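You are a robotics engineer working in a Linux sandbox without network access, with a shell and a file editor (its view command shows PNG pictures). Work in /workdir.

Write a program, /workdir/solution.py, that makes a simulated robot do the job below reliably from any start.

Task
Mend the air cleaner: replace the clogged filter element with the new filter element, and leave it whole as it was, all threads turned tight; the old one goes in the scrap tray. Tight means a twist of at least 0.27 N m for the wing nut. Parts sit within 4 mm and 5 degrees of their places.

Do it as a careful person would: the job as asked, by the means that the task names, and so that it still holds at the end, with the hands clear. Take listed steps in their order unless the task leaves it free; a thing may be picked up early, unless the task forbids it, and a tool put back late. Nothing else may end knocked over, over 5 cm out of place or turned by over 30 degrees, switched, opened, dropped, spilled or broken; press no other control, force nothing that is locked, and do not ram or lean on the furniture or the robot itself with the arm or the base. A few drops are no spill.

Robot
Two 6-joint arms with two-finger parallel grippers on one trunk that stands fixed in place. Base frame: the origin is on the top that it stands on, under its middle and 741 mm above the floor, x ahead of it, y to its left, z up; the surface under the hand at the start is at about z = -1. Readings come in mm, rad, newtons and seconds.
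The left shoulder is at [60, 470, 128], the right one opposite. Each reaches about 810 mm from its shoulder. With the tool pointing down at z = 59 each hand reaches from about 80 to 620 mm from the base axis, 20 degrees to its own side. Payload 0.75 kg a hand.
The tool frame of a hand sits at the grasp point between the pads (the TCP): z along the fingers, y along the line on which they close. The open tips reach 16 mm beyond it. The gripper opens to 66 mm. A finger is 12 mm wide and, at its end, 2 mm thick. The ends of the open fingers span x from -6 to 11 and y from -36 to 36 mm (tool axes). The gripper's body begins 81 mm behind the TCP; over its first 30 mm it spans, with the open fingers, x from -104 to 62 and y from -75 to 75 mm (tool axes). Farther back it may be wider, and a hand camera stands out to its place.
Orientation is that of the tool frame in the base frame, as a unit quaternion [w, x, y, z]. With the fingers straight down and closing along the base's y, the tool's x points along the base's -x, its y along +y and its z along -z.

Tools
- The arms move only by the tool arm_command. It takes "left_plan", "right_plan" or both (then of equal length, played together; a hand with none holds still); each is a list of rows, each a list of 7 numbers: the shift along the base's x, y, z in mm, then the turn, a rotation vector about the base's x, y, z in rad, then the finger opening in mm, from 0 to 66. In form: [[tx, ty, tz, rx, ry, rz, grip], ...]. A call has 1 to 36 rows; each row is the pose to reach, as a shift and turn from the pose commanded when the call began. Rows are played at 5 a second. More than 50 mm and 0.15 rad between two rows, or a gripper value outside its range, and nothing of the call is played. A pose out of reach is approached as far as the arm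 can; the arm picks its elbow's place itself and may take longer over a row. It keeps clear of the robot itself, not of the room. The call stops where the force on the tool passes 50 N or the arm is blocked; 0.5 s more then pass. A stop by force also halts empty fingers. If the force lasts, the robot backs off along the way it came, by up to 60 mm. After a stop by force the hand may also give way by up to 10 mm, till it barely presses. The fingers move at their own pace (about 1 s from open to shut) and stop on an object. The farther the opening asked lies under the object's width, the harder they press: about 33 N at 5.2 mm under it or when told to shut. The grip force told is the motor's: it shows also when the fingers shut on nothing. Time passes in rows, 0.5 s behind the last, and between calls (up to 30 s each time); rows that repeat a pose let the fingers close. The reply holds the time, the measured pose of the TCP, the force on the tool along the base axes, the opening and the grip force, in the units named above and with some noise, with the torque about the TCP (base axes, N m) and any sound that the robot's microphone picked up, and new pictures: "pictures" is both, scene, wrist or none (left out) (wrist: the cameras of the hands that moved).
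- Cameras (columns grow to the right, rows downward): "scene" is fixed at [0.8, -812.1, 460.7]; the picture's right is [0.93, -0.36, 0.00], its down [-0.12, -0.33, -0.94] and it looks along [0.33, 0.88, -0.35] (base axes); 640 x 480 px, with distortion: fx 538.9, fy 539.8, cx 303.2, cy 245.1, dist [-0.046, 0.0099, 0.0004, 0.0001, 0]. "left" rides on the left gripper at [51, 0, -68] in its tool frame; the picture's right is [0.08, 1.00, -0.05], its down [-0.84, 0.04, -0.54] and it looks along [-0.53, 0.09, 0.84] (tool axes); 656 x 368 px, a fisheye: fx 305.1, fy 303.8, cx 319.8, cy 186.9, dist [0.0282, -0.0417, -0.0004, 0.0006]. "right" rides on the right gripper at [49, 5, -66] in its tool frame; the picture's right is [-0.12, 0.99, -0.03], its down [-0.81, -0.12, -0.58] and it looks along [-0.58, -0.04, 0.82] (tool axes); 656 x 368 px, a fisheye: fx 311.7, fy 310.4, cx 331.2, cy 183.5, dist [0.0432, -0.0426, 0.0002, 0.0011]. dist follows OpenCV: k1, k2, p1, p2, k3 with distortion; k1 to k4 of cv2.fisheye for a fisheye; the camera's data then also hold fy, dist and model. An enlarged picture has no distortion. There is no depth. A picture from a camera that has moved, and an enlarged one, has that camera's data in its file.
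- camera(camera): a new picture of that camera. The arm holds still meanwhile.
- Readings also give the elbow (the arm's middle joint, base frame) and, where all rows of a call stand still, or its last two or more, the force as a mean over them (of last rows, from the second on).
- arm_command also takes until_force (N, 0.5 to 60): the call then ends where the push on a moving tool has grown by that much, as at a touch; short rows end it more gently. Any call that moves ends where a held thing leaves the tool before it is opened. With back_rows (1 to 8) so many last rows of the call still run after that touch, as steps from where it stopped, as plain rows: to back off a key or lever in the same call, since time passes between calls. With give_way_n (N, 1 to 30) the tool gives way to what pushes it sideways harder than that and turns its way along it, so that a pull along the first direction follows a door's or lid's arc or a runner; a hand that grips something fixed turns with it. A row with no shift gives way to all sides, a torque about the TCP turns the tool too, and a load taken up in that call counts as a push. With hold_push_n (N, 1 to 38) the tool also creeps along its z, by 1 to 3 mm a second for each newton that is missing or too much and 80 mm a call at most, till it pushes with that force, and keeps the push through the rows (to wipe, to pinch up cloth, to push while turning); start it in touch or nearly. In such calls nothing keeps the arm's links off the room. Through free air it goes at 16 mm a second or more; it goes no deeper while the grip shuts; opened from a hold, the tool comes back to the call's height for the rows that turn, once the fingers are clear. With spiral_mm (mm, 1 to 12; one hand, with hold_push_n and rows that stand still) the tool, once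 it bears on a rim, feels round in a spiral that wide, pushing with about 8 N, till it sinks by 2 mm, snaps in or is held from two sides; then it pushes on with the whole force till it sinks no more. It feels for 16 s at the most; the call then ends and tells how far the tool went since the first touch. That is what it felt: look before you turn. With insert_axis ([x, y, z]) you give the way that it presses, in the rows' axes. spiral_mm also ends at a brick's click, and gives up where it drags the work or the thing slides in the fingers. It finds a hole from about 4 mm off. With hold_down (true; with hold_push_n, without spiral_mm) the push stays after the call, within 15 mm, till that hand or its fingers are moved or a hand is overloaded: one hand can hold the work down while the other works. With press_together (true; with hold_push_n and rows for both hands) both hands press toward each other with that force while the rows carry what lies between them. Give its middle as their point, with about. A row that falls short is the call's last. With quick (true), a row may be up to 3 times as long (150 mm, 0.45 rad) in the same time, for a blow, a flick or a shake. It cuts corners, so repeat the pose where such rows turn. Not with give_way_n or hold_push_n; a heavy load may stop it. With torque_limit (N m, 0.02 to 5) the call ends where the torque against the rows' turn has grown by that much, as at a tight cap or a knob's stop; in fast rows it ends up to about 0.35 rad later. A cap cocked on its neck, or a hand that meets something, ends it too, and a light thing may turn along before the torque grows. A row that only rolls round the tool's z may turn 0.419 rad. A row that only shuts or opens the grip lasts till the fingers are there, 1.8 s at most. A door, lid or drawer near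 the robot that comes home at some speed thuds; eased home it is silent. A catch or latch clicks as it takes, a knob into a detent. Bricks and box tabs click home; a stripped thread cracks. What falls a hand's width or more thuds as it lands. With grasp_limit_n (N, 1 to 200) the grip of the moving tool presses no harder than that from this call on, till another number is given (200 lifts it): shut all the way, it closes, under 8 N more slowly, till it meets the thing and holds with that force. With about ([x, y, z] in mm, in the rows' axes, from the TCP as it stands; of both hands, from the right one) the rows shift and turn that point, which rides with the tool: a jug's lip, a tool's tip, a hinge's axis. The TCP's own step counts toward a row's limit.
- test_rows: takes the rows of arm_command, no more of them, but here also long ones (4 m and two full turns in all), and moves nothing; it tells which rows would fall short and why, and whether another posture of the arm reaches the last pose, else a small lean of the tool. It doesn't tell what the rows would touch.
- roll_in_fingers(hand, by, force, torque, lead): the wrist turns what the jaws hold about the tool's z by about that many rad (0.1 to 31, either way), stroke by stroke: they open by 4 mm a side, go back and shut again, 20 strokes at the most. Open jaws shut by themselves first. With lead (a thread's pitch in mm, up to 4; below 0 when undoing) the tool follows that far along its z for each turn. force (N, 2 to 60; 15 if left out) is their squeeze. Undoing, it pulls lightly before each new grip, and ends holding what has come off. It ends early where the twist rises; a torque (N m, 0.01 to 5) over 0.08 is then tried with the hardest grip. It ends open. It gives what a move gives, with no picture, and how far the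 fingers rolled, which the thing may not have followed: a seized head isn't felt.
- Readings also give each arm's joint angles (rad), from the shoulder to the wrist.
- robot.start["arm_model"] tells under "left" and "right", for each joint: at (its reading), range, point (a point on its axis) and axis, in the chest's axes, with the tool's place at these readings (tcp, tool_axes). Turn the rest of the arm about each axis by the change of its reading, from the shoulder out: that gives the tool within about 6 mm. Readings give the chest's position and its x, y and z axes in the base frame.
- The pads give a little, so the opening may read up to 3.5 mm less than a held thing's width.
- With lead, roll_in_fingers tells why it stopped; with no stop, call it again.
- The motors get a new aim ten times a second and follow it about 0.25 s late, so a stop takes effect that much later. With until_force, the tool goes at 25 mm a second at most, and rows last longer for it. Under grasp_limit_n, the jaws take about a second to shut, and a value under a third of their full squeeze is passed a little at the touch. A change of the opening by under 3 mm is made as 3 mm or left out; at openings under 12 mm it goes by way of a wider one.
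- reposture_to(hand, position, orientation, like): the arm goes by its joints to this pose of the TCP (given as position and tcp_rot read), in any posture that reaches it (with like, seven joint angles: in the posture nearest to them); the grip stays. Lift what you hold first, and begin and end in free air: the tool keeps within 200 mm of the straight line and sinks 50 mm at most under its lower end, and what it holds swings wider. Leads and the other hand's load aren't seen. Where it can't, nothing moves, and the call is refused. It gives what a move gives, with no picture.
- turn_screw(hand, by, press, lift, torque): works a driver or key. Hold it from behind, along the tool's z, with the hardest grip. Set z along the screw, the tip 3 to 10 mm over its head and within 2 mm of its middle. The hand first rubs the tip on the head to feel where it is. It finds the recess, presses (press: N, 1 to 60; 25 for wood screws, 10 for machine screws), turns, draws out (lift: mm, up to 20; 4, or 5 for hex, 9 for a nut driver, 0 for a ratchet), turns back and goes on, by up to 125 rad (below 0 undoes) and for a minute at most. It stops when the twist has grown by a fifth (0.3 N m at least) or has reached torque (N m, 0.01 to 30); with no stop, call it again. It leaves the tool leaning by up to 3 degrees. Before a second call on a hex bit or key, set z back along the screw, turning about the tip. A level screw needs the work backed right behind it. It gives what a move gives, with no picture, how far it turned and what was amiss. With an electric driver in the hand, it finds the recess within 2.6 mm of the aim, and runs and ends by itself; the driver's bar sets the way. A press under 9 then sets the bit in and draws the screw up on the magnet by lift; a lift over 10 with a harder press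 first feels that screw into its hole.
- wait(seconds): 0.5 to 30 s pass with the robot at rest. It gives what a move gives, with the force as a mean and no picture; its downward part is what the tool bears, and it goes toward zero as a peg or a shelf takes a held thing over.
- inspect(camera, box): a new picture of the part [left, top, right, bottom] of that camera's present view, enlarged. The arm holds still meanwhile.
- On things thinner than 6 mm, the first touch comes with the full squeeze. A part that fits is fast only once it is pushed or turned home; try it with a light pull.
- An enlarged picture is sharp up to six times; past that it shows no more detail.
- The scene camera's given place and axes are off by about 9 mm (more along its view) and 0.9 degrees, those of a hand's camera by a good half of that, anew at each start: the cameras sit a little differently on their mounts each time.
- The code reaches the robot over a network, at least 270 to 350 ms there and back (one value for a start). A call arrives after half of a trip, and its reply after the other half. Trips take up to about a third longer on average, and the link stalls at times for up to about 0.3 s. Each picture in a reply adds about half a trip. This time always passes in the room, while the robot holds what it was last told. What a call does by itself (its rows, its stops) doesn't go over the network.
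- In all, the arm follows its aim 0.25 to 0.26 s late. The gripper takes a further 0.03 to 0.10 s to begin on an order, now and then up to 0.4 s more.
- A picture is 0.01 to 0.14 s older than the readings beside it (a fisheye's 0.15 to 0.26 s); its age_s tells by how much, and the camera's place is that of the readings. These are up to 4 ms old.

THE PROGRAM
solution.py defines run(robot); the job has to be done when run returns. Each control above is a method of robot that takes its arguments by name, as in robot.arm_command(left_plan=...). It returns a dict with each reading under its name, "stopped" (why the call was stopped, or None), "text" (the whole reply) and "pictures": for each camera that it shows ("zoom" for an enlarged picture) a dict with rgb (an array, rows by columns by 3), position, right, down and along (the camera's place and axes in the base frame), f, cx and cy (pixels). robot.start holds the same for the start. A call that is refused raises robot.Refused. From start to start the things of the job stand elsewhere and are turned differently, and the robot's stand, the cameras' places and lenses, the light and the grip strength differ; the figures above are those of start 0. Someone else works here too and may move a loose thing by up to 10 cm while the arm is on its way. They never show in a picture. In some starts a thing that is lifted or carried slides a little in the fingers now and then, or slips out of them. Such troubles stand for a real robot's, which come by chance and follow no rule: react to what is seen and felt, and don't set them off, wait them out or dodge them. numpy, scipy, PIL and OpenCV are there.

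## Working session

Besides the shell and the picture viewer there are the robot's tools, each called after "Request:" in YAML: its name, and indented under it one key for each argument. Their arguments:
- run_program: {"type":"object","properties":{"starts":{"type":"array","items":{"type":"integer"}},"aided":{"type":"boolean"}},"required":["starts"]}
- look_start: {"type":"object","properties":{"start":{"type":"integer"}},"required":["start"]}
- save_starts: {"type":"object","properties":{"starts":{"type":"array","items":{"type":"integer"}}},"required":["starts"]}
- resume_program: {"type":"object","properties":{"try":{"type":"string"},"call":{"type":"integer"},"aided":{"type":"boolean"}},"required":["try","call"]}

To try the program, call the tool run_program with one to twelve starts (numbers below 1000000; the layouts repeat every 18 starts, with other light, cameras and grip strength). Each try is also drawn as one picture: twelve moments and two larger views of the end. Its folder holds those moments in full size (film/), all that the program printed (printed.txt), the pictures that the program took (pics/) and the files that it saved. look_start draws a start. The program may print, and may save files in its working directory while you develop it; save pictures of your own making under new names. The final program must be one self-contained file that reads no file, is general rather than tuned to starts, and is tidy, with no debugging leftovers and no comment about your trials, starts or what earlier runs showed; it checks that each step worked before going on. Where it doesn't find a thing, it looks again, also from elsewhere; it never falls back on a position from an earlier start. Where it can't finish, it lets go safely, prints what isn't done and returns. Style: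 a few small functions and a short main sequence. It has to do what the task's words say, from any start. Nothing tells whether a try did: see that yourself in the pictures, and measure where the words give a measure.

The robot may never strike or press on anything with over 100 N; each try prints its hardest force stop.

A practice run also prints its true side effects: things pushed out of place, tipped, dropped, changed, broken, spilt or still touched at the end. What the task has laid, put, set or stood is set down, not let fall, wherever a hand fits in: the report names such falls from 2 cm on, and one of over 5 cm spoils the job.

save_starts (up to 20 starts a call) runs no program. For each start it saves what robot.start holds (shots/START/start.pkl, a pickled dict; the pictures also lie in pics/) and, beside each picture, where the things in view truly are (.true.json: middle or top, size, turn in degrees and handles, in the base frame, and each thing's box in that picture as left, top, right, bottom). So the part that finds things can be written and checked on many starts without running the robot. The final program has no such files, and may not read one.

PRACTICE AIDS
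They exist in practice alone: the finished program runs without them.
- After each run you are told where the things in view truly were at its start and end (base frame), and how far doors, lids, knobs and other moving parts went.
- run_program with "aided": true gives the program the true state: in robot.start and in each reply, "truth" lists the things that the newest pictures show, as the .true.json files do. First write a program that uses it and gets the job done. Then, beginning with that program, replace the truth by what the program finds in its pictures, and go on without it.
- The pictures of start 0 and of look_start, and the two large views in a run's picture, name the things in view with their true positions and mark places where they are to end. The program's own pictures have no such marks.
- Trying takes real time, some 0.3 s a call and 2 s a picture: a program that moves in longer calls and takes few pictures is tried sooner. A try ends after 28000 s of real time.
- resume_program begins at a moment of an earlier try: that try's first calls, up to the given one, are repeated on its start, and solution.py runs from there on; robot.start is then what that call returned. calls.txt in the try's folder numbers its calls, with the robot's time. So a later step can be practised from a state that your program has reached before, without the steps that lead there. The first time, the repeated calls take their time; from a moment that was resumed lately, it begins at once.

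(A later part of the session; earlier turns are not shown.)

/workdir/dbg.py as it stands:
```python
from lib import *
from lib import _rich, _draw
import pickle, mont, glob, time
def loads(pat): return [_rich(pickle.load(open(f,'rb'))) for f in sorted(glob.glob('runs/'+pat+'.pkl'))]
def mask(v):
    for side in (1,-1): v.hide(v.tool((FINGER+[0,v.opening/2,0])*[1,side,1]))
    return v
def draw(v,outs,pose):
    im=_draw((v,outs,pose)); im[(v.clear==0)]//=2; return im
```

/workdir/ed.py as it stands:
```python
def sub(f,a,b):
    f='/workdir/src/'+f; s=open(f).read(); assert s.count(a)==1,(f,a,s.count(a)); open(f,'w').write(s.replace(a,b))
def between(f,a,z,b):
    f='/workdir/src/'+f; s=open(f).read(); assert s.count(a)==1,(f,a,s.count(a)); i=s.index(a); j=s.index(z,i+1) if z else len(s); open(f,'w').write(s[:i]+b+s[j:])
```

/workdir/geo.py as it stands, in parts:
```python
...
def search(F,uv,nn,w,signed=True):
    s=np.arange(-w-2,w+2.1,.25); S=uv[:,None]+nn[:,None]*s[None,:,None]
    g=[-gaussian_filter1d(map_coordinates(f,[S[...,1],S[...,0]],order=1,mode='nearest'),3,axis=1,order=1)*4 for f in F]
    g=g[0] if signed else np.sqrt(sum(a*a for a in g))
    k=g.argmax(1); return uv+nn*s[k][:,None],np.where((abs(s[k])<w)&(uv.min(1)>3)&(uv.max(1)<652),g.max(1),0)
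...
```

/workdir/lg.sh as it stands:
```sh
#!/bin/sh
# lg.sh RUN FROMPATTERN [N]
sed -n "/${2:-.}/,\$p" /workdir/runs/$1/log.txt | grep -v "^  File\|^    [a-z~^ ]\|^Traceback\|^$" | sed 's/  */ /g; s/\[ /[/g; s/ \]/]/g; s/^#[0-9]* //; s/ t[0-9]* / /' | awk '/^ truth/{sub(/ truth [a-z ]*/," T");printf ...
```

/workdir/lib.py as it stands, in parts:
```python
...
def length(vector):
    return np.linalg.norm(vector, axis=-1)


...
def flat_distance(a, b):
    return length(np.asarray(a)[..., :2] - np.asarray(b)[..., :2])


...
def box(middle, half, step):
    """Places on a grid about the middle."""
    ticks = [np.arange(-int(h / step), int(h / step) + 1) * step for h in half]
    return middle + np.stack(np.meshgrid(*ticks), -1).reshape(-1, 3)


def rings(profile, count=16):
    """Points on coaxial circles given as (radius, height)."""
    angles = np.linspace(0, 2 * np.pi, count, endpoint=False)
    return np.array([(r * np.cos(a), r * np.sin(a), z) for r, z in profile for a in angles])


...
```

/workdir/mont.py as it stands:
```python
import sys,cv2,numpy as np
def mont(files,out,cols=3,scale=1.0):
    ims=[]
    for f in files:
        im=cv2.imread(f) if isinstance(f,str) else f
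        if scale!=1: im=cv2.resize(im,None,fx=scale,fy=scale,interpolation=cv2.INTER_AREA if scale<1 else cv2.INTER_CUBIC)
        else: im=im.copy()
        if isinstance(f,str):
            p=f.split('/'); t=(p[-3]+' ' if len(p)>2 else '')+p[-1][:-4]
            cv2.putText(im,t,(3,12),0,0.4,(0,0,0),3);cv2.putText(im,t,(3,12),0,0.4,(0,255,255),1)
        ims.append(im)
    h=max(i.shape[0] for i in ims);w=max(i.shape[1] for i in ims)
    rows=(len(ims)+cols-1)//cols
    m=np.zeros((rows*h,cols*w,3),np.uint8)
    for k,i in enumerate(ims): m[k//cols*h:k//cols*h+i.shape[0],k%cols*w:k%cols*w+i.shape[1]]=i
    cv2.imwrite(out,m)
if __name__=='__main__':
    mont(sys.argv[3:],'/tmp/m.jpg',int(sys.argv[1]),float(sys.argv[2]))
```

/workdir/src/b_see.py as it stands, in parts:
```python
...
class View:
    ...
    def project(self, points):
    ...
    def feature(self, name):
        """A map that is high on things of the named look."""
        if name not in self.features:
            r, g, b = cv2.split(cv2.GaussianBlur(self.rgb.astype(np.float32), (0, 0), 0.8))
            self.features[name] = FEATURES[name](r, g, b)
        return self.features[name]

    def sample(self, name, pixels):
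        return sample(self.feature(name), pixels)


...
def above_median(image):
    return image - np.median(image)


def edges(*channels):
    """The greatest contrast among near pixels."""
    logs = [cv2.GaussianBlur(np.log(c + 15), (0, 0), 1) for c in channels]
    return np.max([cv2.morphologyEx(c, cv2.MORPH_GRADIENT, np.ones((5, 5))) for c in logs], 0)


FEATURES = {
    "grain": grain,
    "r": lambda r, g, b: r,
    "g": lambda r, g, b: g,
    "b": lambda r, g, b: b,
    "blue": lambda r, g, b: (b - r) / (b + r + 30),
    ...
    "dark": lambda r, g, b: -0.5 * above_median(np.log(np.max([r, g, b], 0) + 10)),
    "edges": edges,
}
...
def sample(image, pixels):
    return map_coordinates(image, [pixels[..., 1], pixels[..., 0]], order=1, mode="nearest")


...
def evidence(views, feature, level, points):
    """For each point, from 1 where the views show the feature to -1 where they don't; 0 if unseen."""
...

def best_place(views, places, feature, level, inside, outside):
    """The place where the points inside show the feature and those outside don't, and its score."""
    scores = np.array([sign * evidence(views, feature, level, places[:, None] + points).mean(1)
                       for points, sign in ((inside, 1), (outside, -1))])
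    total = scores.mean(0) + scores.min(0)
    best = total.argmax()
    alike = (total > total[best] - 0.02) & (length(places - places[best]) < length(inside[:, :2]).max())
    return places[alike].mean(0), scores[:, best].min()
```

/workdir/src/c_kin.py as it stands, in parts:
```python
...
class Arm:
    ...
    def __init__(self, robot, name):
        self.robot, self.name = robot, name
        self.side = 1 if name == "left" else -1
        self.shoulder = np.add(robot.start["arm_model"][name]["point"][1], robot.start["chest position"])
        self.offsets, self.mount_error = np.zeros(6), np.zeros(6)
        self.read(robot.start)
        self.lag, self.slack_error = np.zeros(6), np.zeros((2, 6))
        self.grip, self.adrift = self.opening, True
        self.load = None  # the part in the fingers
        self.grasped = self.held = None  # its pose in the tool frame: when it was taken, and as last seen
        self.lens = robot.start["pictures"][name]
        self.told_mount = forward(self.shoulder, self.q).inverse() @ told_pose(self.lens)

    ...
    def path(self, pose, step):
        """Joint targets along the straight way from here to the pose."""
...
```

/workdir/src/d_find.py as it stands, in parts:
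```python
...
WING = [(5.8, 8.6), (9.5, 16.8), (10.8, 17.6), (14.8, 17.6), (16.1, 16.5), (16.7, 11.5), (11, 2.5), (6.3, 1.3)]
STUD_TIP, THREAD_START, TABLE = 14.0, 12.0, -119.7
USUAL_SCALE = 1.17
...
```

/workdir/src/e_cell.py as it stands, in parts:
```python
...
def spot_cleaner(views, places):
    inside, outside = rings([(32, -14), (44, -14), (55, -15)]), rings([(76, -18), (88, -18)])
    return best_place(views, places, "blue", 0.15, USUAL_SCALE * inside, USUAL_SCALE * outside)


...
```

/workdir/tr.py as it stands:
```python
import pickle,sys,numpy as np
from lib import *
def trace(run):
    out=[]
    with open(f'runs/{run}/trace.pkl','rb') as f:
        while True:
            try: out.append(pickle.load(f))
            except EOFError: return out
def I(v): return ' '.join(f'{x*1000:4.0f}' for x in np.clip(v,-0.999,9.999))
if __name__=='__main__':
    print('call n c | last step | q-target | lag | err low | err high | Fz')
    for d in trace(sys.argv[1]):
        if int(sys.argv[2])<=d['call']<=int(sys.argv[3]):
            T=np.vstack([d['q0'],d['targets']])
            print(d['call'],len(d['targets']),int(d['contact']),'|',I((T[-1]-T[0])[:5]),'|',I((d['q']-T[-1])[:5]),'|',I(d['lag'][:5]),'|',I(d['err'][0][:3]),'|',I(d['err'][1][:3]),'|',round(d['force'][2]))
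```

```bash
cd /workdir && ./lg.sh 021_start12 "CHECKPOINT fit_on_new" 900 | head -30 | cut -c1-170; grep "free \|measured lid" runs/021_start12/log.txt | head -5; echo; ./lg.sh 021_start8 "CHECKPOINT clear_away_lid" 900 | head -14 | cut -c1-170; for s in 2 6 8 9 10 12 15 17; do grep -h "pull" runs/021_start$s/log.txt | awk '{printf "%s/%.0f/%.0f ", $5,$6,$7}'; echo; done
python3 mont.py 4 0.5 $(ls runs/021_start9/dbg/*measured_clog*jpg | head -2) $(ls runs/021_start10/dbg/*measured_clog*jpg | head -2) $(ls runs/021_start12/dbg/*_lid.jpg | sed -n 5,12p)
```

```text
CHECKPOINT fit_on_new call 382
c387 measured lid 0.81 [124.45 -220.78 -0.64] [0.1 -0.15 -0.05] 0.38 T[128.0, -221.0, 10.0] yaw -76.0 tilt 0 [-3.0, 22.0]
c387 grasp lid right lean 0.0 cost 0.0 [1.32 -0.06 2.38 -0.02 0.81 -0.04]
c389 hover lid -0.01 [1.49 -2.12 -0.03] T[85.0, -150.0, 10.0] yaw -76.0 tilt 0 [-3.0, 22.0]
c389 TROUBLE the lid is no longer where it was T[85.0, -150.0, 10.0] yaw -76.0 tilt 0 [-3.0, 22.0]
c397 measured lid 0.38 [83.94 -160.56 8.48] [-40.51 60.21 9.12] 2.99 T[85.0, -150.0, 10.0] yaw -76.0 tilt 0 [-3.0, 22.0]
c397 grasp lid right lean 0.0 cost 0.03 [1.5 0.04 2.22 -0.04 0.83 0.33]
c401 hover lid 0.37 [-1.45 1.34 -0.54] T[85.0, -150.0, 10.0] yaw -76.0 tilt 0 [-3.0, 22.0]
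 ! c410 stopped in row 2 (right hand): the force on the tool passed its limit at 50 N (the readings are from after the stop); the commande
c410 TROUBLE the lid slipped out of the fingers T[100.0, -154.0, 10.0] yaw -73.0 tilt 0 [-3.0, 22.0]
c418 measured lid 0.85 [96.61 -153.99 0.04] [13.73 6.39 -11.34] 0.17 T[101.0, -154.0, 10.0] yaw -73.0 tilt 0 [-3.0, 22.0]
c418 grasp lid right lean 0.0 cost 0.02 [1.45 0.11 2.16 -0.01 0.86 0.26]
c420 hover lid 0.79 [0.53 -0.47 -2.19] T[101.0, -154.0, 10.0] yaw -73.0 tilt 0 [-3.0, 22.0]
c429 held lid 0.7 42.8 [4.2 -0.08 29.96] [0.26 -0.08 1.2 -0.02 -0.01 0.] T[101.0, -154.0, 35.0] yaw -73.0 tilt 0 [22.0, 48.0]
c434 held lid 0.72 42.8 [4.29 -0.01 30.1] [0.09 0.07 0.13 -0.14 -0.24 -0.] T[297.0, -100.0, 178.0] yaw -84.0 tilt 0 [165.0, 191.0]
c455 lowered -2.88 -0.68 10.3 -4.3
c456 held lid 0.64 42.8 [4.05 0.01 29.93] [-0.24 0.01 -0.17 -0.11 -0.06 0.] T[296.0, -100.0, 115.0] yaw -84.0 tilt 0 [103.0, 128.0]
c456 offered lid [-0.16 -0.38 -0.51] 0.22
c464 measured lid 0.79 [290.04 -99.53 106.8] [-0.35 0.74 1.19] 0.32 T[296.0, -100.0, 115.0] yaw -84.0 tilt 0 [103.0, 128.0]
CHECKPOINT fit_on_lid call 464
c469 measured sealing washer 0.72 [271.54 -401.89 -0.32] [0.18 0.35 -0.76] 0.66 T[274.0, -404.0, 1.0] yaw -128.0 tilt 0 [-3.0, 6.0]
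c469 grasp sealing washer right lean 0.0 cost 0.0 [0.3 -0.13 2.52 0.01 0.75 -0.03]
c471 hover sealing washer 0.67 [-0.02 -0.22 -0.01] T[274.0, -404.0, 1.0] yaw -128.0 tilt 0 [-3.0, 6.0]
c481 held sealing washer 0.46 23.2 [3.21 0.06 19.77] [-0.09 0.06 -0.04 -0.04 -0.04 0.] T[276.0, -403.0, 28.0] yaw -131.0 tilt 1 [23.0, 32.0]
c486 held sealing washer 0.44 23.2 [3.16 0.01 19.86] [-0.05 -0.04 0.09 0.04 0.01 0.] T[296.0, -101.0, 162.0] yaw -91.0 tilt 0 [157.0, 166.0]
c498 lowered -4.86 -0.97 13.7 -2.4
c499 held sealing washer 0.53 23.2 [3.18 0.08 19.73] [0.02 0.06 -0.14 0.06 0.04 0.] T[296.0, -100.0, 132.0] yaw -91.0 tilt 0 [128.0, 136.0]
c499 offered sealing washer [0.69 0.57 -0.83] 0.41
c507 measured sealing washer 0.65 [291.09 -99.23 132.] [-0.16 0.09 0.75] 1.02 T[296.0, -100.0, 132.0] yaw -91.0 tilt 0 [128.0, 136.0]
#24 c61 t100 free lid [ 124.   -222.      2.59] 10.53
#25 c61 t100 free sealing washer [ 272.   -402.      2.59] 10.57
#26 c61 t100 free wing nut [ 208.   -318.      2.59] 2.15
#73 c248 t480 measured lid 0.77 [290.57 -99.34 106.51] [0.02 0.55 0.39] 0.16
#79 c280 t530 measured lid 0.82 [ 124.35 -220.62   -0.59] [-0.66  0.26 -3.18] 0.18


CHECKPOINT clear_away_lid call 318
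c323 measured clogged element 0.91 [319.04 4.4 73.47] [0.17 -0.23 0.26] 0.41 T[318.0, 5.0, 93.0] yaw -97.0 tilt 0 [73.0, 113.0]
c323 grasp clogged element left lean 0.0 cost 0.11 [-0.97 0.54 1.17 -0. 1.43 -0.61]
c326 hover clogged element 0.87 [-0.85 0. -0.04] T[318.0, 5.0, 93.0] yaw -97.0 tilt 0 [73.0, 113.0]
c335 held clogged element 0.7 16.0 [3.3 -53.27 38.55] [0.76 -0.05 -0.75 0.21 -0.06 0.] T[320.0, 5.0, 181.0] yaw -97.0 tilt 0 [160.0, 202.0]
c339 tray now [339.12 313.11 30.25] T[337.0, 314.0, 14.0] yaw -103.0 tilt 0 [-3.0, 31.0]
c342 held clogged element 0.77 16.0 [3.19 -53.21 38.58] [-0.1 0.06 0.03 -0.03 0.02 0.] T[339.0, 314.0, 82.0] yaw -96.0 tilt 1 [61.0, 104.0]
c362 lowered -7.0 -2.69 22.3 -1.9
c372 measured clogged element 0.89 [344.67 316.83 0.48] [5.17 3.19 -1.76] 0.14 T[343.0, 317.0, 21.0] yaw -93.0 tilt 0 [1.0, 42.0]
c375 tray now [337.4 304.2 30.25] T[335.0, 305.0, 14.0] yaw -107.0 tilt 0 [-3.0, 31.0]
CHECKPOINT scrap_clo call 375
c381 measured new element 0.96 [290.26 -239.79 -3.99] [-0.36 -0.23 -0.25] 0.43 T[294.0, -240.0, 17.0] yaw -176.0 tilt 0 [-3.0, 38.0]
c381 grasp new element right lean 0.0 cost 0.16 [0.98 0.1 2.15 -0.06 0.87 -0.04]
10/0/-28 7/0/-21 7/0/-29 10/0/-26 7/0/-26 7/0/-28 10/0/-28 10/0/-27 7/7/-8 7/0/-22 
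7/0/-21 7/0/-27 10/0/-25 10/0/-29 10/0/-23 10/0/-30 7/0/-25 7/0/-23 7/0/-19 4/4/-6 10/0/-28 
7/0/-27 13/0/-30 10/0/-24 13/0/-25 7/0/-26 7/0/-26 7/0/-26 10/0/-22 10/0/-24 7/0/-27 10/0/-27 7/0/-19 4/3/-7 7/0/-26 
10/0/-29 16/1/-34 10/0/-23 7/0/-26 16/0/-28 7/0/-25 10/0/-24 10/0/-31 7/0/-28 7/6/-8 
4/0/-26 4/1/-26 4/0/-24 7/0/-26 4/0/-20 7/2/-27 4/0/-22 10/1/-25 4/0/-22 4/5/-7 
4/1/-24 4/0/-20 4/1/-21 4/1/-21 4/2/-21 4/1/-21 4/0/-20 4/1/-21 4/1/-21 4/1/-20 7/5/-7 4/3/-19 
4/0/-28 4/0/-25 4/1/-25 7/0/-23 7/0/-24 7/0/-22 4/2/-24 4/0/-21 4/0/-20 7/0/-23 7/3/-24 4/5/-1 4/2/-25 
4/0/-23 4/0/-21 7/0/-29 4/0/-25 4/0/-30 4/0/-26 4/0/-25 4/0/-29 4/0/-29 4/4/-7 10/0/-24 
```

View /tmp/m.jpg

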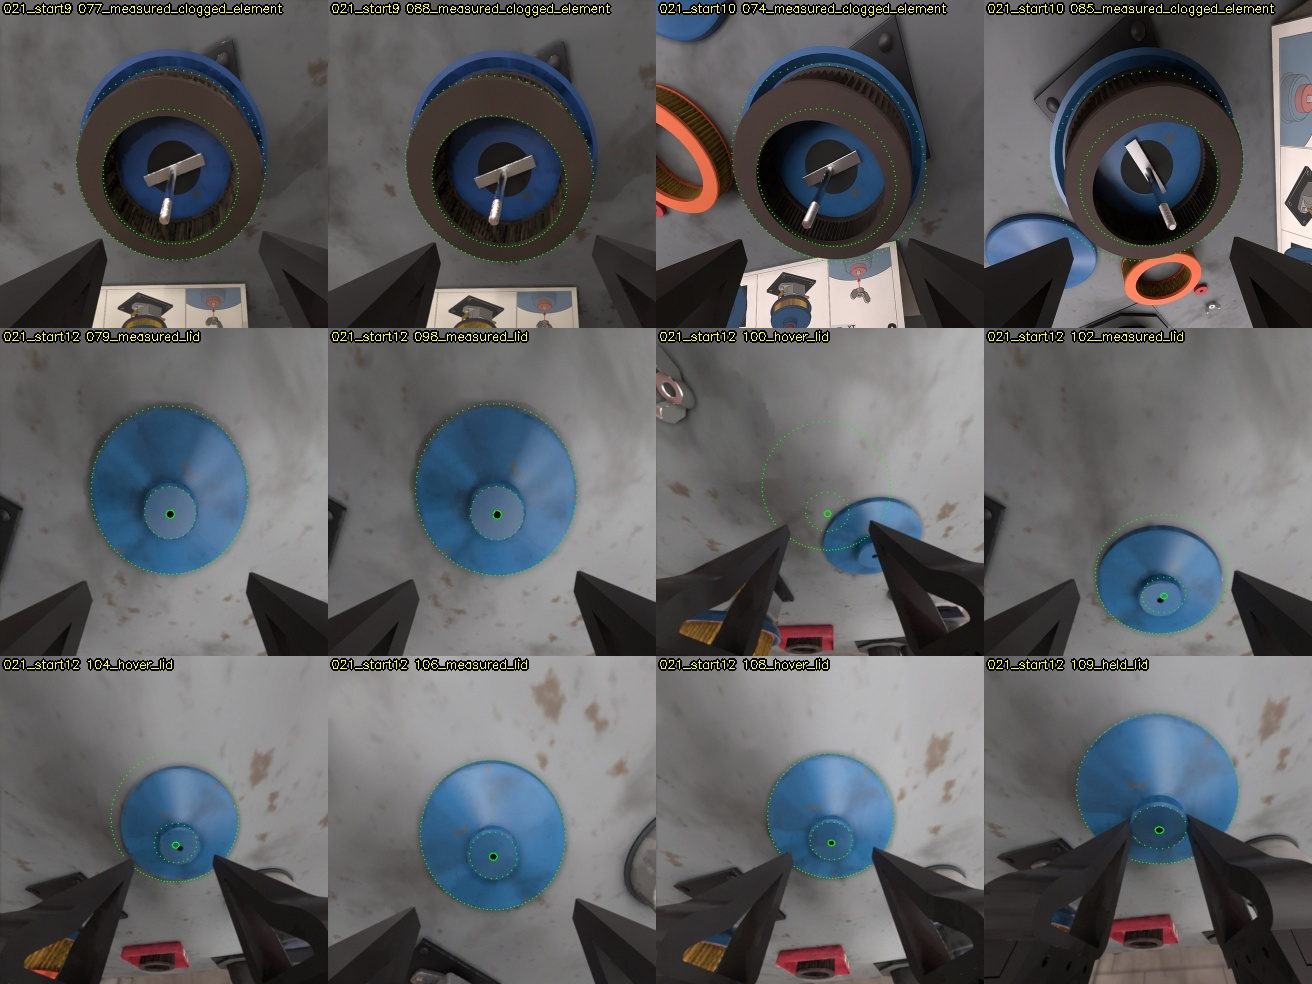

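```bash
cd /workdir && python3 - <<'E'
import re,glob,collections,numpy as np
S=collections.defaultdict(list)
for f in glob.glob('runs/021_*/log.txt')+glob.glob('runs/019_*/log.txt'):
    for l in open(f):
        m=re.search(r't\d+ (measured|hover|held) ([a-z ]+) (-?[\d.]+) ',l)
        if m: S[m[2],m[1]].append(float(m[3]))
        m=re.search(r't\d+ (nut) (-?[\d.]+) ',l)
        if m: S['nut','see'].append(float(m[2]))
for k in sorted(S):
    v=np.sort(S[k]); v=v[v>0.2]; print(k,len(S[k]),len(v),v[:6],np.median(v))
E
sed -n 360,368p runs/021_start8/calls.txt | cut -c1-220; python3 tr.py 021_start8 358 369 | cut -c1-200
```

```text
('clogged element', 'held') 26 26 [0.58 0.67 0.68 0.7  0.7  0.73] 0.815
('clogged element', 'hover') 13 13 [0.58 0.76 0.8  0.81 0.82 0.83] 0.87
('clogged element', 'measured') 41 25 [0.58 0.72 0.82 0.83 0.85 0.87] 0.9
('lid', 'held') 65 65 [0.55 0.57 0.58 0.58 0.58 0.6 ] 0.67
('lid', 'hover') 29 28 [0.37 0.63 0.65 0.65 0.65 0.67] 0.7
('lid', 'measured') 56 55 [0.38 0.66 0.68 0.69 0.69 0.69] 0.8
('new element', 'held') 36 36 [0.72 0.81 0.86 0.87 0.88 0.89] 0.94
('new element', 'hover') 13 12 [0.92 0.93 0.95 0.95 0.96 0.96] 0.96
('new element', 'measured') 42 42 [0.88 0.91 0.91 0.92 0.92 0.92] 0.965
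('nut', 'see') 299 299 [0.26 0.27 0.3  0.3  0.32 0.34] 0.61
('sealing washer', 'held') 64 64 [0.4  0.4  0.41 0.42 0.44 0.45] 0.52
('sealing washer', 'hover') 26 26 [0.63 0.63 0.64 0.65 0.66 0.66] 0.68
('sealing washer', 'measured') 54 52 [0.62 0.64 0.65 0.65 0.65 0.65] 0.7
('wing nut', 'held') 62 60 [0.31 0.34 0.36 0.36 0.37 0.39] 0.51
('wing nut', 'hover') 12 12 [0.38 0.45 0.45 0.46 0.47 0.5 ] 0.5
('wing nut', 'measured') 59 38 [0.44 0.44 0.45 0.46 0.48 0.49] 0.545
360 673.9 s arm_command
361 675.2 s arm_command
362 676.6 s arm_command
363 677.7 s arm_command
364 679.0 s arm_command
365 680.0 s reposture_to
366 682.7 s arm_command
367 684.5 s arm_command
368 687.4 s arm_command
call n c | last step | q-target | lag | err low | err high | Fz
358 1 1 |    2    2    2   -1  -11 |   -2    3   -1    2    4 |   -4    3   -2    4    7 |    1    0    1 |    1    5    2 | 3
359 2 1 |    2    2    4   -2  -13 |   -2    2   -0    2    5 |   -3    2   -2    4    8 |    1    0    1 |    1    5    2 | 5
360 2 1 |    2    3    4   -2  -13 |   -0   -2   -2    0    5 |   -2   -1   -3    3    8 |    1    0    1 |    1    5    2 | 8
361 2 1 |    0    7    5   -0  -14 |    2   -5   -2    1    7 |    0   -4   -3    1   10 |    1    0    1 |    1    5    2 | 15
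362 3 1 |   -2   10    5   -1  -15 |    2   -9   -6    0   15 |    5   -9   -7    3   18 |    1    0    1 |    1    5    2 | 22
366 9 0 |    0  -98  -83   -0  181 |    1   -3   -4   -1   -1 |    2   30   13   -0   -5 |    1    0    1 |    1    5    2 | -8
367 5 0 |   -0  -99 -232   -0  331 |    1    1   -2    2    1 |    1   33   13    2   -2 |    1    0    1 |    1    4    1 | -7
368 9 0 | -164    2   -1   -3    7 |   -3    3   -3    3    2 |    0    3   12    3   -2 |    1    0    1 |    1    4    0 | 0
369 2 0 |    3   23  106   -3 -130 |   -2    5   -6    1    5 |   -4    6   -7    4    8 |    1    1    1 |    0    4   -1 | 6
```

```bash
cd /workdir && for s in 2 6 8 12 15 17; do echo "== $s"; sed -n '/CHECKPOINT screw_on/,$p' runs/021_start$s/log.txt | awk '$4=="twist"{printf "%s:%s(%s) ",$5,$6,$7} $4=="nut"{sub(/.*t[0-9]+ nut /,""); gsub(/[][]/,""); printf "| %s z%s y%.0f ",$1,$4,$5} $4=="gripped"{printf "g%s ",$5}' | tail -c 700; echo; done; grep -H " nut 0.[23]" runs/021_*/log.txt | grep -v "wing nut" | cut -c1-100; grep -h "grip shift" runs/021_*/log.txt | wc -l;  grep -h "gripped" runs/021_*/log.txt | awk '$5>17{n++} END{print n, NR}'
```

```text
== 2
| 0.55 z3. y162 g13.7 | 0.66 z3. y148 g13.7 | 0.36 z2.3 y152 g13.7 | 0.3 z1.6 y118 g14.4 | 0.63 z1.6 y-3 g13.7 | 0.65 z0.9 y148 g13.7 | 0.68 z0.2 y148 g13.7 | 0.67 z-0.5 y148 g13.7 | 0.35 z-1.2 y127 g14.4 2.32:-0.38(14.4) 2.51:-0.22(14.0) 2.7:-0.07(14.0) 2.7:0.0(14.0) | 0.63 z-1.2 y1 g13.7 -0.65:-0.41(14.0) -0.47:-0.36(14.4) -0.3:-0.71(14.4) | 0.59 z-1.2 y172 
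== 6
| 0.54 z3.7 y167 g11.9 | 0.58 z3. y150 g11.9 | 0.63 z2.3 y148 g11.9 | 0.62 z2.3 y150 g11.9 | 0.62 z1.6 y150 g11.9 | 0.62 z0.9 y150 g11.9 | 0.6 z0.9 y150 g11.9 | 0.58 z0.2 y150 g11.9 | 0.59 z-0.5 y148 g11.9 | 0.61 z0.2 y150 g11.9 1.23:-0.34(12.6) 1.43:-0.25(12.9) 1.64:-0.56(12.9) 1.75:-0.05(12.9) 1.85:-0.7(13.3) | 0.58 z-1.2 y46 
== 8
| 0.62 z3.84 y162 g12.8 | 0.71 z3.84 y144 g12.8 | 0.68 z3.14 y144 g12.8 | 0.68 z3.14 y144 g12.8 | 0.7 z2.44 y144 g12.8 | 0.7 z1.74 y144 g12.8 | 0.67 z1.04 y144 g12.8 | 0.68 z1.04 y144 g12.8 | 0.67 z1.04 y144 g12.8 | 0.7 z-0.36 y146 g12.8 | 0.7 z-1.76 y144 g12.8 1.19:-0.19(12.8) 1.46:-0.34(12.8) 1.67:-0.32(13.2) 1.87:-0.24(13.6) 2.08:-0.38(13.6) 2.27:-0.52(13.6) 2.39:-0.5(13.6) 2.52:-0.62(14.0) 2.6:-0.72(14.0) | 0.65 z-1.06 y5 
== 12
| 0.58 z4.59 y101 g12.0 | 0.6 z3.19 y84 g12.0 | 0.61 z3.19 y84 g12.0 | 0.64 z2.49 y84 g12.0 | 0.6 z1.79 y84 g12.0 | 0.57 z1.09 y84 g12.0 | 0.61 z1.79 y84 g12.0 | 0.62 z0.39 y84 g12.0 | 0.62 z-0.31 y84 g12.0 | 0.63 z-0.31 y83 g12.0 2.2:-0.16(12.0) 2.49:-0.23(12.5) 2.7:-0.18(12.8) | 0.65 z-1.01 y105 g12.0 -0.47:-0.22(12.2) -0.21:-0.19(12.8) 0.05:-0.22(12.8) 0.31:-0.66(13.2) | 0.55 z-0.31 y73 
== 15
| 0.56 z3.86 y108 g13.2 | 0.58 z4.56 y92 g13.2 | 0.56 z3.16 y90 g13.2 | 0.55 z3.86 y92 g13.2 | 0.56 z2.46 y92 g13.2 | 0.54 z1.76 y92 g13.2 | 0.55 z1.76 y90 g13.2 | 0.56 z1.06 y92 g13.2 | 0.64 z0.36 y90 g13.2 | 0.59 z-0.34 y92 g13.2 | 0.61 z-0.34 y90 g13.2 1.52:-0.33(13.5) 1.74:-0.25(14.0) 1.95:-0.15(14.0) 2.16:-0.46(14.0) 2.32:-0.5(14.5) 2.45:-0.43(14.2) 2.58:-0.57(14.2) 2.69:-0.53(14.5) 2.7:-0.33(14.0) | 0.59 z-0.34 y125 g13.2 -0.69:-0.22(14.0) -0.43:-0.54(14.5) -0.32:-0.53(14.5) -0.2:-0.73(14.2) | 0.56 z-1.74 y113 
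== 17
| 0.56 z5.35 y95 g13.9 | 0.59 z6.75 y80 g13.9 | 0.62 z5.35 y78 g13.9 | 0.63 z5.35 y80 g13.9 | 0.58 z3.95 y78 g13.9 | 0.61 z3.95 y80 g13.9 | 0.56 z3.95 y80 g13.9 | 0.55 z3.25 y78 g13.9 | 0.62 z2.55 y80 g13.9 | 0.6 z1.85 y78 g13.9 | 0.58 z1.85 y80 g13.9 | 0.62 z-0.25 y80 g13.9 0.58:-0.32(13.9) 0.8:-0.5(13.9) 0.93:-0.59(14.2) 1.03:-0.58(14.4) 1.12:-0.56(14.9) 1.22:-0.5(14.9) 1.31:-0.44(14.9) 1.41:-0.43(14.9) 1.5:-0.4(14.9) 1.6:-0.63(14.9) 1.67:-0.86(15.1) | 0.48 z0.45 y172 
runs/021_start11/log.txt:#38 c101 t186 nut 0.37 [-0.8 -0.4  2.1] 119.18
runs/021_start11/log.txt:#49 c140 t268 nut 0.35 [-0.8  0.   2.1] 119.18
runs/021_start11/log.txt:#55 c163 t308 nut 0.34 [-0.8  0.   2.8] 117.46
runs/021_start2/log.txt:#33 c86 t151 nut 0.26 [ 0.  -0.8 -2.8] 77.92
runs/021_start2/log.txt:#39 c109 t202 nut 0.27 [-0.4  0.   1.4] 101.99
runs/021_start2/log.txt:#42 c120 t226 nut 0.32 [-0.4  0.4  1.4] 65.89
runs/021_start2/log.txt:#48 c143 t276 nut 0.3 [-0.4  0.   2.8] 101.99
runs/021_start2/log.txt:#51 c155 t302 nut 0.36 [-0.8  0.   3.5] 72.19
runs/021_start2/log.txt:#124 c541 t970 nut 0.36 [ 0.  -0.8  2.3] 152.41
runs/021_start2/log.txt:#126 c559 t1003 nut 0.3 [ 0.  -0.8  1.6] 118.03
runs/021_start2/log.txt:#136 c650 t1163 nut 0.35 [-0.4 -0.8 -1.2] 127.2
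20
1 170
```

```bash
cd /workdir && python3 mont.py 4 0.45 runs/021_start2/dbg/{033,039,126,136,128}_nut.jpg runs/021_start11/dbg/{038,049}_nut.jpg  $(ls runs/021_start17/dbg/*_nut.jpg | tail -1); grep -h "grip shift" runs/021_*/log.txt | cut -d' ' -f4- | tr -s ' ' | tr '\n' '|'
```

```text
 grip shift 60 [-0.38 -0.41 -1.99]| grip shift 60 [-0.61 -0.04 3.7 ]| grip shift 0 [ 0.08 -0.9 2.7 ]| grip shift 60 [ 0.83 0.2 -2.64]| grip shift 60 [-1.16 -2.26 2.06]| grip shift 0 [-0.65 -1.02 2.41]| grip shift 66 [-1.49 0.91 -2.56]| grip shift 28.0 [-0.3 3.71 -0.41]| grip shift 39.5 [-0.18 -3.15 0.01]| grip shift 39.44 [ 0.61 -0.33 2.12]| grip shift 30.4 [-0.15 5.43 -0.27]| grip shift 0 [ 0.21 -0.59 -1.98]| grip shift 0 [-0.05 -0.56 2.31]| grip shift 66 [ 1.21 -0.46 1.57]| grip shift 60 [ 0.81 -0.07 -3.21]| grip shift 27.9 [-0.04 -5.97 -0.3 ]| grip shift 28.8 [ 0.08 -6.04 -0.49]| grip shift 0 [-0.46 0.52 1.9 ]| grip shift 0 [-0.07 0.88 2.3 ]| grip shift 60 [ 0.25 0.07 -2.5 ]|
```

View /tmp/m.jpg

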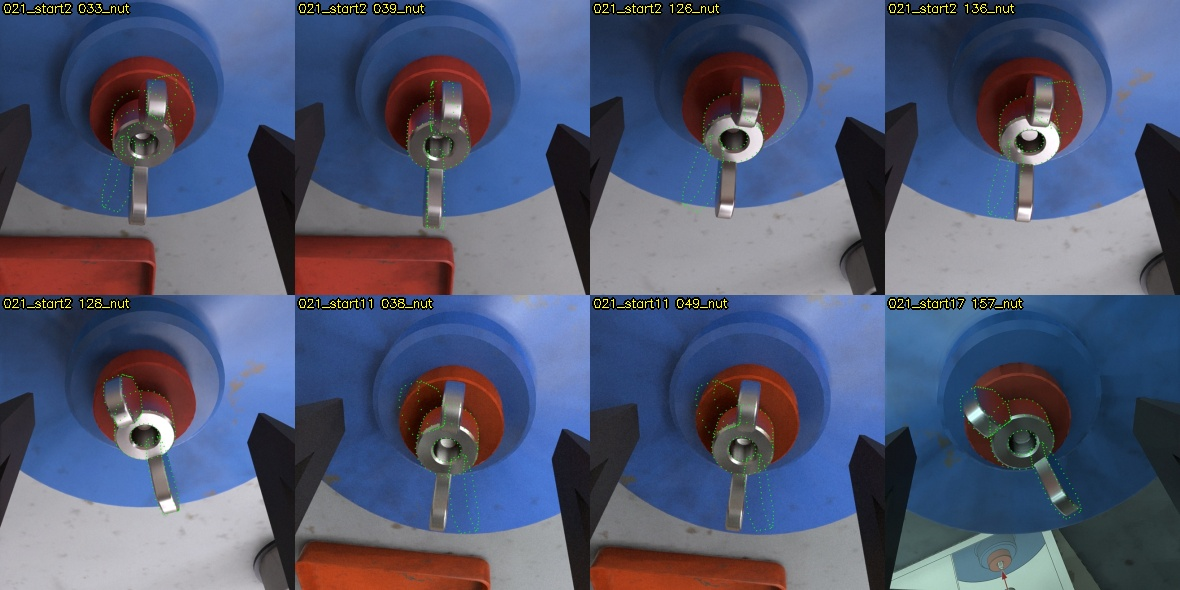

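```bash
cd /workdir && grep -h -B4 -A3 "grip shift \(2[78]\|30\)" runs/021_*/log.txt | grep -v "^CHECK" | cut -d' ' -f2- | tr -s ' ' | cut -c1-140; python3 - <<'E'
import json
for s in (8,12,15,2,6):
    t=json.load(open(f'/workdir/shots/{s}/pics/000_scene.true.json'))
    t=t if isinstance(t,list) else t.get('things',t)
    print(s,[(x['name'][:10],x.get('size')) for x in t if 'scrap' in x['name'] or 'new' in x['name']])
E
```

```text
c176 t364 pull 7 5.4 -6.7 12.0
c182 t377 held wing nut 0.36 12.0 [ 0.04 -0.21 16.46] [-4.12 -0.21 -0.38 0.06 -0.01 0.38]
 truth wing nut [207.0, -319.0, 38.0] yaw 49.0 tilt 0 [28.0, 48.0]
c190 t388 lowered -7.0 -3.37 36.4 3.7
c193 t391 grip shift 28.0 [-0.3 3.71 -0.41]
c203 t407 measured wing nut 0.52 [ 204.83 -320.67 -0.81] [-3.25 -2.85 -3.4 ] 0.25
 truth wing nut [208.0, -322.0, 7.0] yaw 49.0 tilt 0 [-3.0, 16.0]
--
c163 t325 pull 7 7.23 -7.5 14.4
c169 t338 held wing nut 0.16 14.4 [ 3.44 -1.02 16.99] [ -0.73 -1.02 -0.24 0.03 -0.07 -10.76]
 truth wing nut [178.0, -45.0, 35.0] yaw -35.0 tilt 1 [25.0, 46.0]
c176 t348 lowered -4.5 -0.51 12.0 0.4
c178 t350 grip shift 30.4 [-0.15 5.43 -0.27]
c191 t378 measured wing nut 0.53 [174.87 -43.87 -2.78] [ 2.87 2.32 -3.5 ] 0.11
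 truth wing nut [180.0, -45.0, 8.0] yaw -35.0 tilt 0 [-3.0, 18.0]
--
c176 t349 pull 4 4.39 -5.9 11.9
c182 t362 held wing nut 0.42 11.9 [ 3.82 0.58 17.53] [-0.32 0.58 -0.19 0.06 -0.04 -0.63]
 truth wing nut [157.0, 284.0, 39.0] yaw -60.0 tilt 1 [30.0, 49.0]
c190 t372 lowered -7.0 -3.45 34.0 4.9
c193 t376 grip shift 27.9 [-0.04 -5.97 -0.3 ]
c203 t391 measured wing nut 0.53 [162.64 281.88 -5.51] [-1.37 0.44 -3.91] 0.11
 truth wing nut [157.0, 282.0, 5.0] yaw -61.0 tilt 0 [-5.0, 14.0]
--
c214 t438 pull 4 3.4 -6.7 12.8
c220 t451 held wing nut 0.44 12.8 [ 1.91 0.11 19.05] [-2.13 0.11 -0.87 0.04 -0.1 -0.37]
 truth wing nut [278.0, 498.0, 43.0] yaw 11.0 tilt 4 [32.0, 54.0]
c228 t462 lowered -7.0 -4.44 19.4 5.5
c231 t466 grip shift 28.8 [ 0.08 -6.04 -0.49]
c241 t481 measured wing nut 0.49 [279.09 496.39 -5.45] [-1.77 -1.9 -3.69] 0.22
 truth wing nut [278.0, 497.0, 7.0] yaw 11.0 tilt 0 [-3.0, 17.0]
8 [('new filter', [121.0, 121.0, 41.0]), ('scrap', [167.0, 167.0]), ('scrap tray', [173.0, 173.0, 35.0])]
12 [('new filter', [116.0, 116.0, 39.0]), ('scrap', [178.0, 178.0]), ('scrap tray', [184.0, 184.0, 30.0])]
15 [('new filter', [127.0, 127.0, 43.0]), ('scrap', [184.0, 184.0]), ('scrap tray', [190.0, 190.0, 32.0])]
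2 [('new filter', [129.0, 129.0, 44.0]), ('scrap', [163.0, 163.0]), ('scrap tray', [169.0, 169.0, 30.0])]
6 [('new filter', [115.0, 115.0, 39.0]), ('scrap', [187.0, 187.0]), ('scrap tray', [194.0, 194.0, 33.0])]
```

```bash
cd /workdir
cat > /tmp/e.py <<'E'
import sys; sys.path.insert(0,'/workdir')
from ed import *
sub('c_kin.py','self.grip, self.adrift = self.opening, True','self.grip, self.adrift = 66.0, True')
sub('d_find.py','14.0, 12.0, -119.7','14.0, 12.0, -122.2')
sub('d_find.py','STUD_TIP, THREAD_START, TABLE = 14.0, 12.0,','STUD_TIP, TABLE = 14.0,')
sub('b_see.py','''def edges(*channels):''','''def grime(r, g, b):
    """High on what is darker and browner than the table, but not red."""
    brown = above_median(np.log((r + 15) / (b + 15))) - 0.3 * above_median(np.log(g + 15))
    return np.minimum(brown + 0.03, 0.35 - FEATURES["red"](r, g, b))


def edges(*channels):''')
sub('b_see.py','''    "edges": edges,''','''    "grime": grime,
    "edges": edges,''')
between('b_see.py','def best_place(',None,'''def best_places(views, places, feature, inside, outside):
    """Places where the points inside show the feature and those outside don't, with scores, the best first."""
    scores = np.array([sign * evidence(views, feature, 0.15, places[:, None] + points).mean(1)
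                       for points, sign in ((inside, 1), (outside, -1))])
    total, radius = scores.mean(0) + scores.min(0), length(outside[:, :2]).min()
    while total.max() > -np.inf:
        best = total.argmax()
        near = flat_distance(places, places[best]) < radius
        yield places[near & (total > total[best] - 0.02)].mean(0), scores[:, best].min()
        total[near] = -np.inf
''')
sub('e_cell.py','return best_place(views, places, "blue", 0.15, USUAL_SCALE * inside, USUAL_SCALE * outside)','return next(best_places(views, places, "blue", USUAL_SCALE * inside, USUAL_SCALE * outside))')
E
python3 /tmp/e.py; sh build.sh
cat > t5.py <<'E'
from dbg import *
import itertools
ims=[]
for s in (13,3,5,7,16,0):
    for d in loads(f'019_start{s}/dbg/*nutfar')[:2]:
        v=d['data']; k=d['cell']['scale']; table=d['cell']['top'][2]+TABLE*k
        t=np.array(d['truth']['wing nut']['centre'])
        pl=box(np.r_[t[:2]+30,table],(170,170,0),4)
        r=list(itertools.islice(best_places([v],pl,'edges',k*rings([(3,6),(6.5,6)]),k*rings([(25,6),(30,6)])),4))
        print(s,[(int(flat_distance(p,t)),round(sc,2), round(float(v.sample('edges',v.project(p+k*rings([(3,6),(6.5,6)]))).mean()),2)) for p,sc in r])
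        e=v.feature('edges'); ims.append(np.dstack([np.clip(e*500,0,255),(e>0.15)*200,(e>0.3)*255]).astype(np.uint8))
mont.mont(ims,'/tmp/m.jpg',4,0.5)
E
python3 t5.py
```

```text
13 [(10, np.float64(1.0), 0.41), (209, np.float64(0.79), 0.24), (200, np.float64(0.7), 0.23), (75, np.float64(0.65), 0.45)]
13 [(10, np.float64(0.89), 0.47), (196, np.float64(0.68), 0.26), (92, np.float64(0.66), 0.39), (78, np.float64(0.63), 0.44)]
3 [(8, np.float64(1.0), 0.53), (241, np.float64(0.79), 0.23), (162, np.float64(0.74), 0.39), (84, np.float64(0.67), 0.29)]
3 [(6, np.float64(0.98), 0.58), (106, np.float64(0.72), 0.37), (90, np.float64(0.61), 0.27), (143, np.float64(0.62), 0.32)]
5 [(4, np.float64(1.0), 0.49), (106, np.float64(0.81), 0.22), (192, np.float64(0.75), 0.41), (64, np.float64(0.8), 0.7)]
5 [(2, np.float64(0.97), 0.49), (119, np.float64(0.82), 0.52), (115, np.float64(0.75), 0.5), (170, np.float64(0.73), 0.46)]
7 [(7, np.float64(0.84), 0.35), (135, np.float64(0.66), 0.46), (75, np.float64(0.69), 0.49), (260, np.float64(0.59), 0.39)]
7 [(2, np.float64(0.95), 0.45), (135, np.float64(0.69), 0.36), (127, np.float64(0.72), 0.32), (191, np.float64(0.68), 0.34)]
16 [(6, np.float64(1.0), 0.62), (88, np.float64(0.75), 0.46), (70, np.float64(0.69), 0.34), (92, np.float64(0.6), 0.33)]
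16 [(6, np.float64(0.97), 0.62), (110, np.float64(0.67), 0.27), (148, np.float64(0.61), 0.36), (75, np.float64(0.56), 0.29)]
0 [(5, np.float64(1.0), 0.68), (66, np.float64(0.76), 0.49), (62, np.float64(0.75), 0.43), (191, np.float64(0.72), 0.39)]
0 [(2, np.float64(0.99), 0.61), (120, np.float64(0.68), 0.32), (192, np.float64(0.7), 0.27), (193, np.float64(0.7), 0.34)]
```

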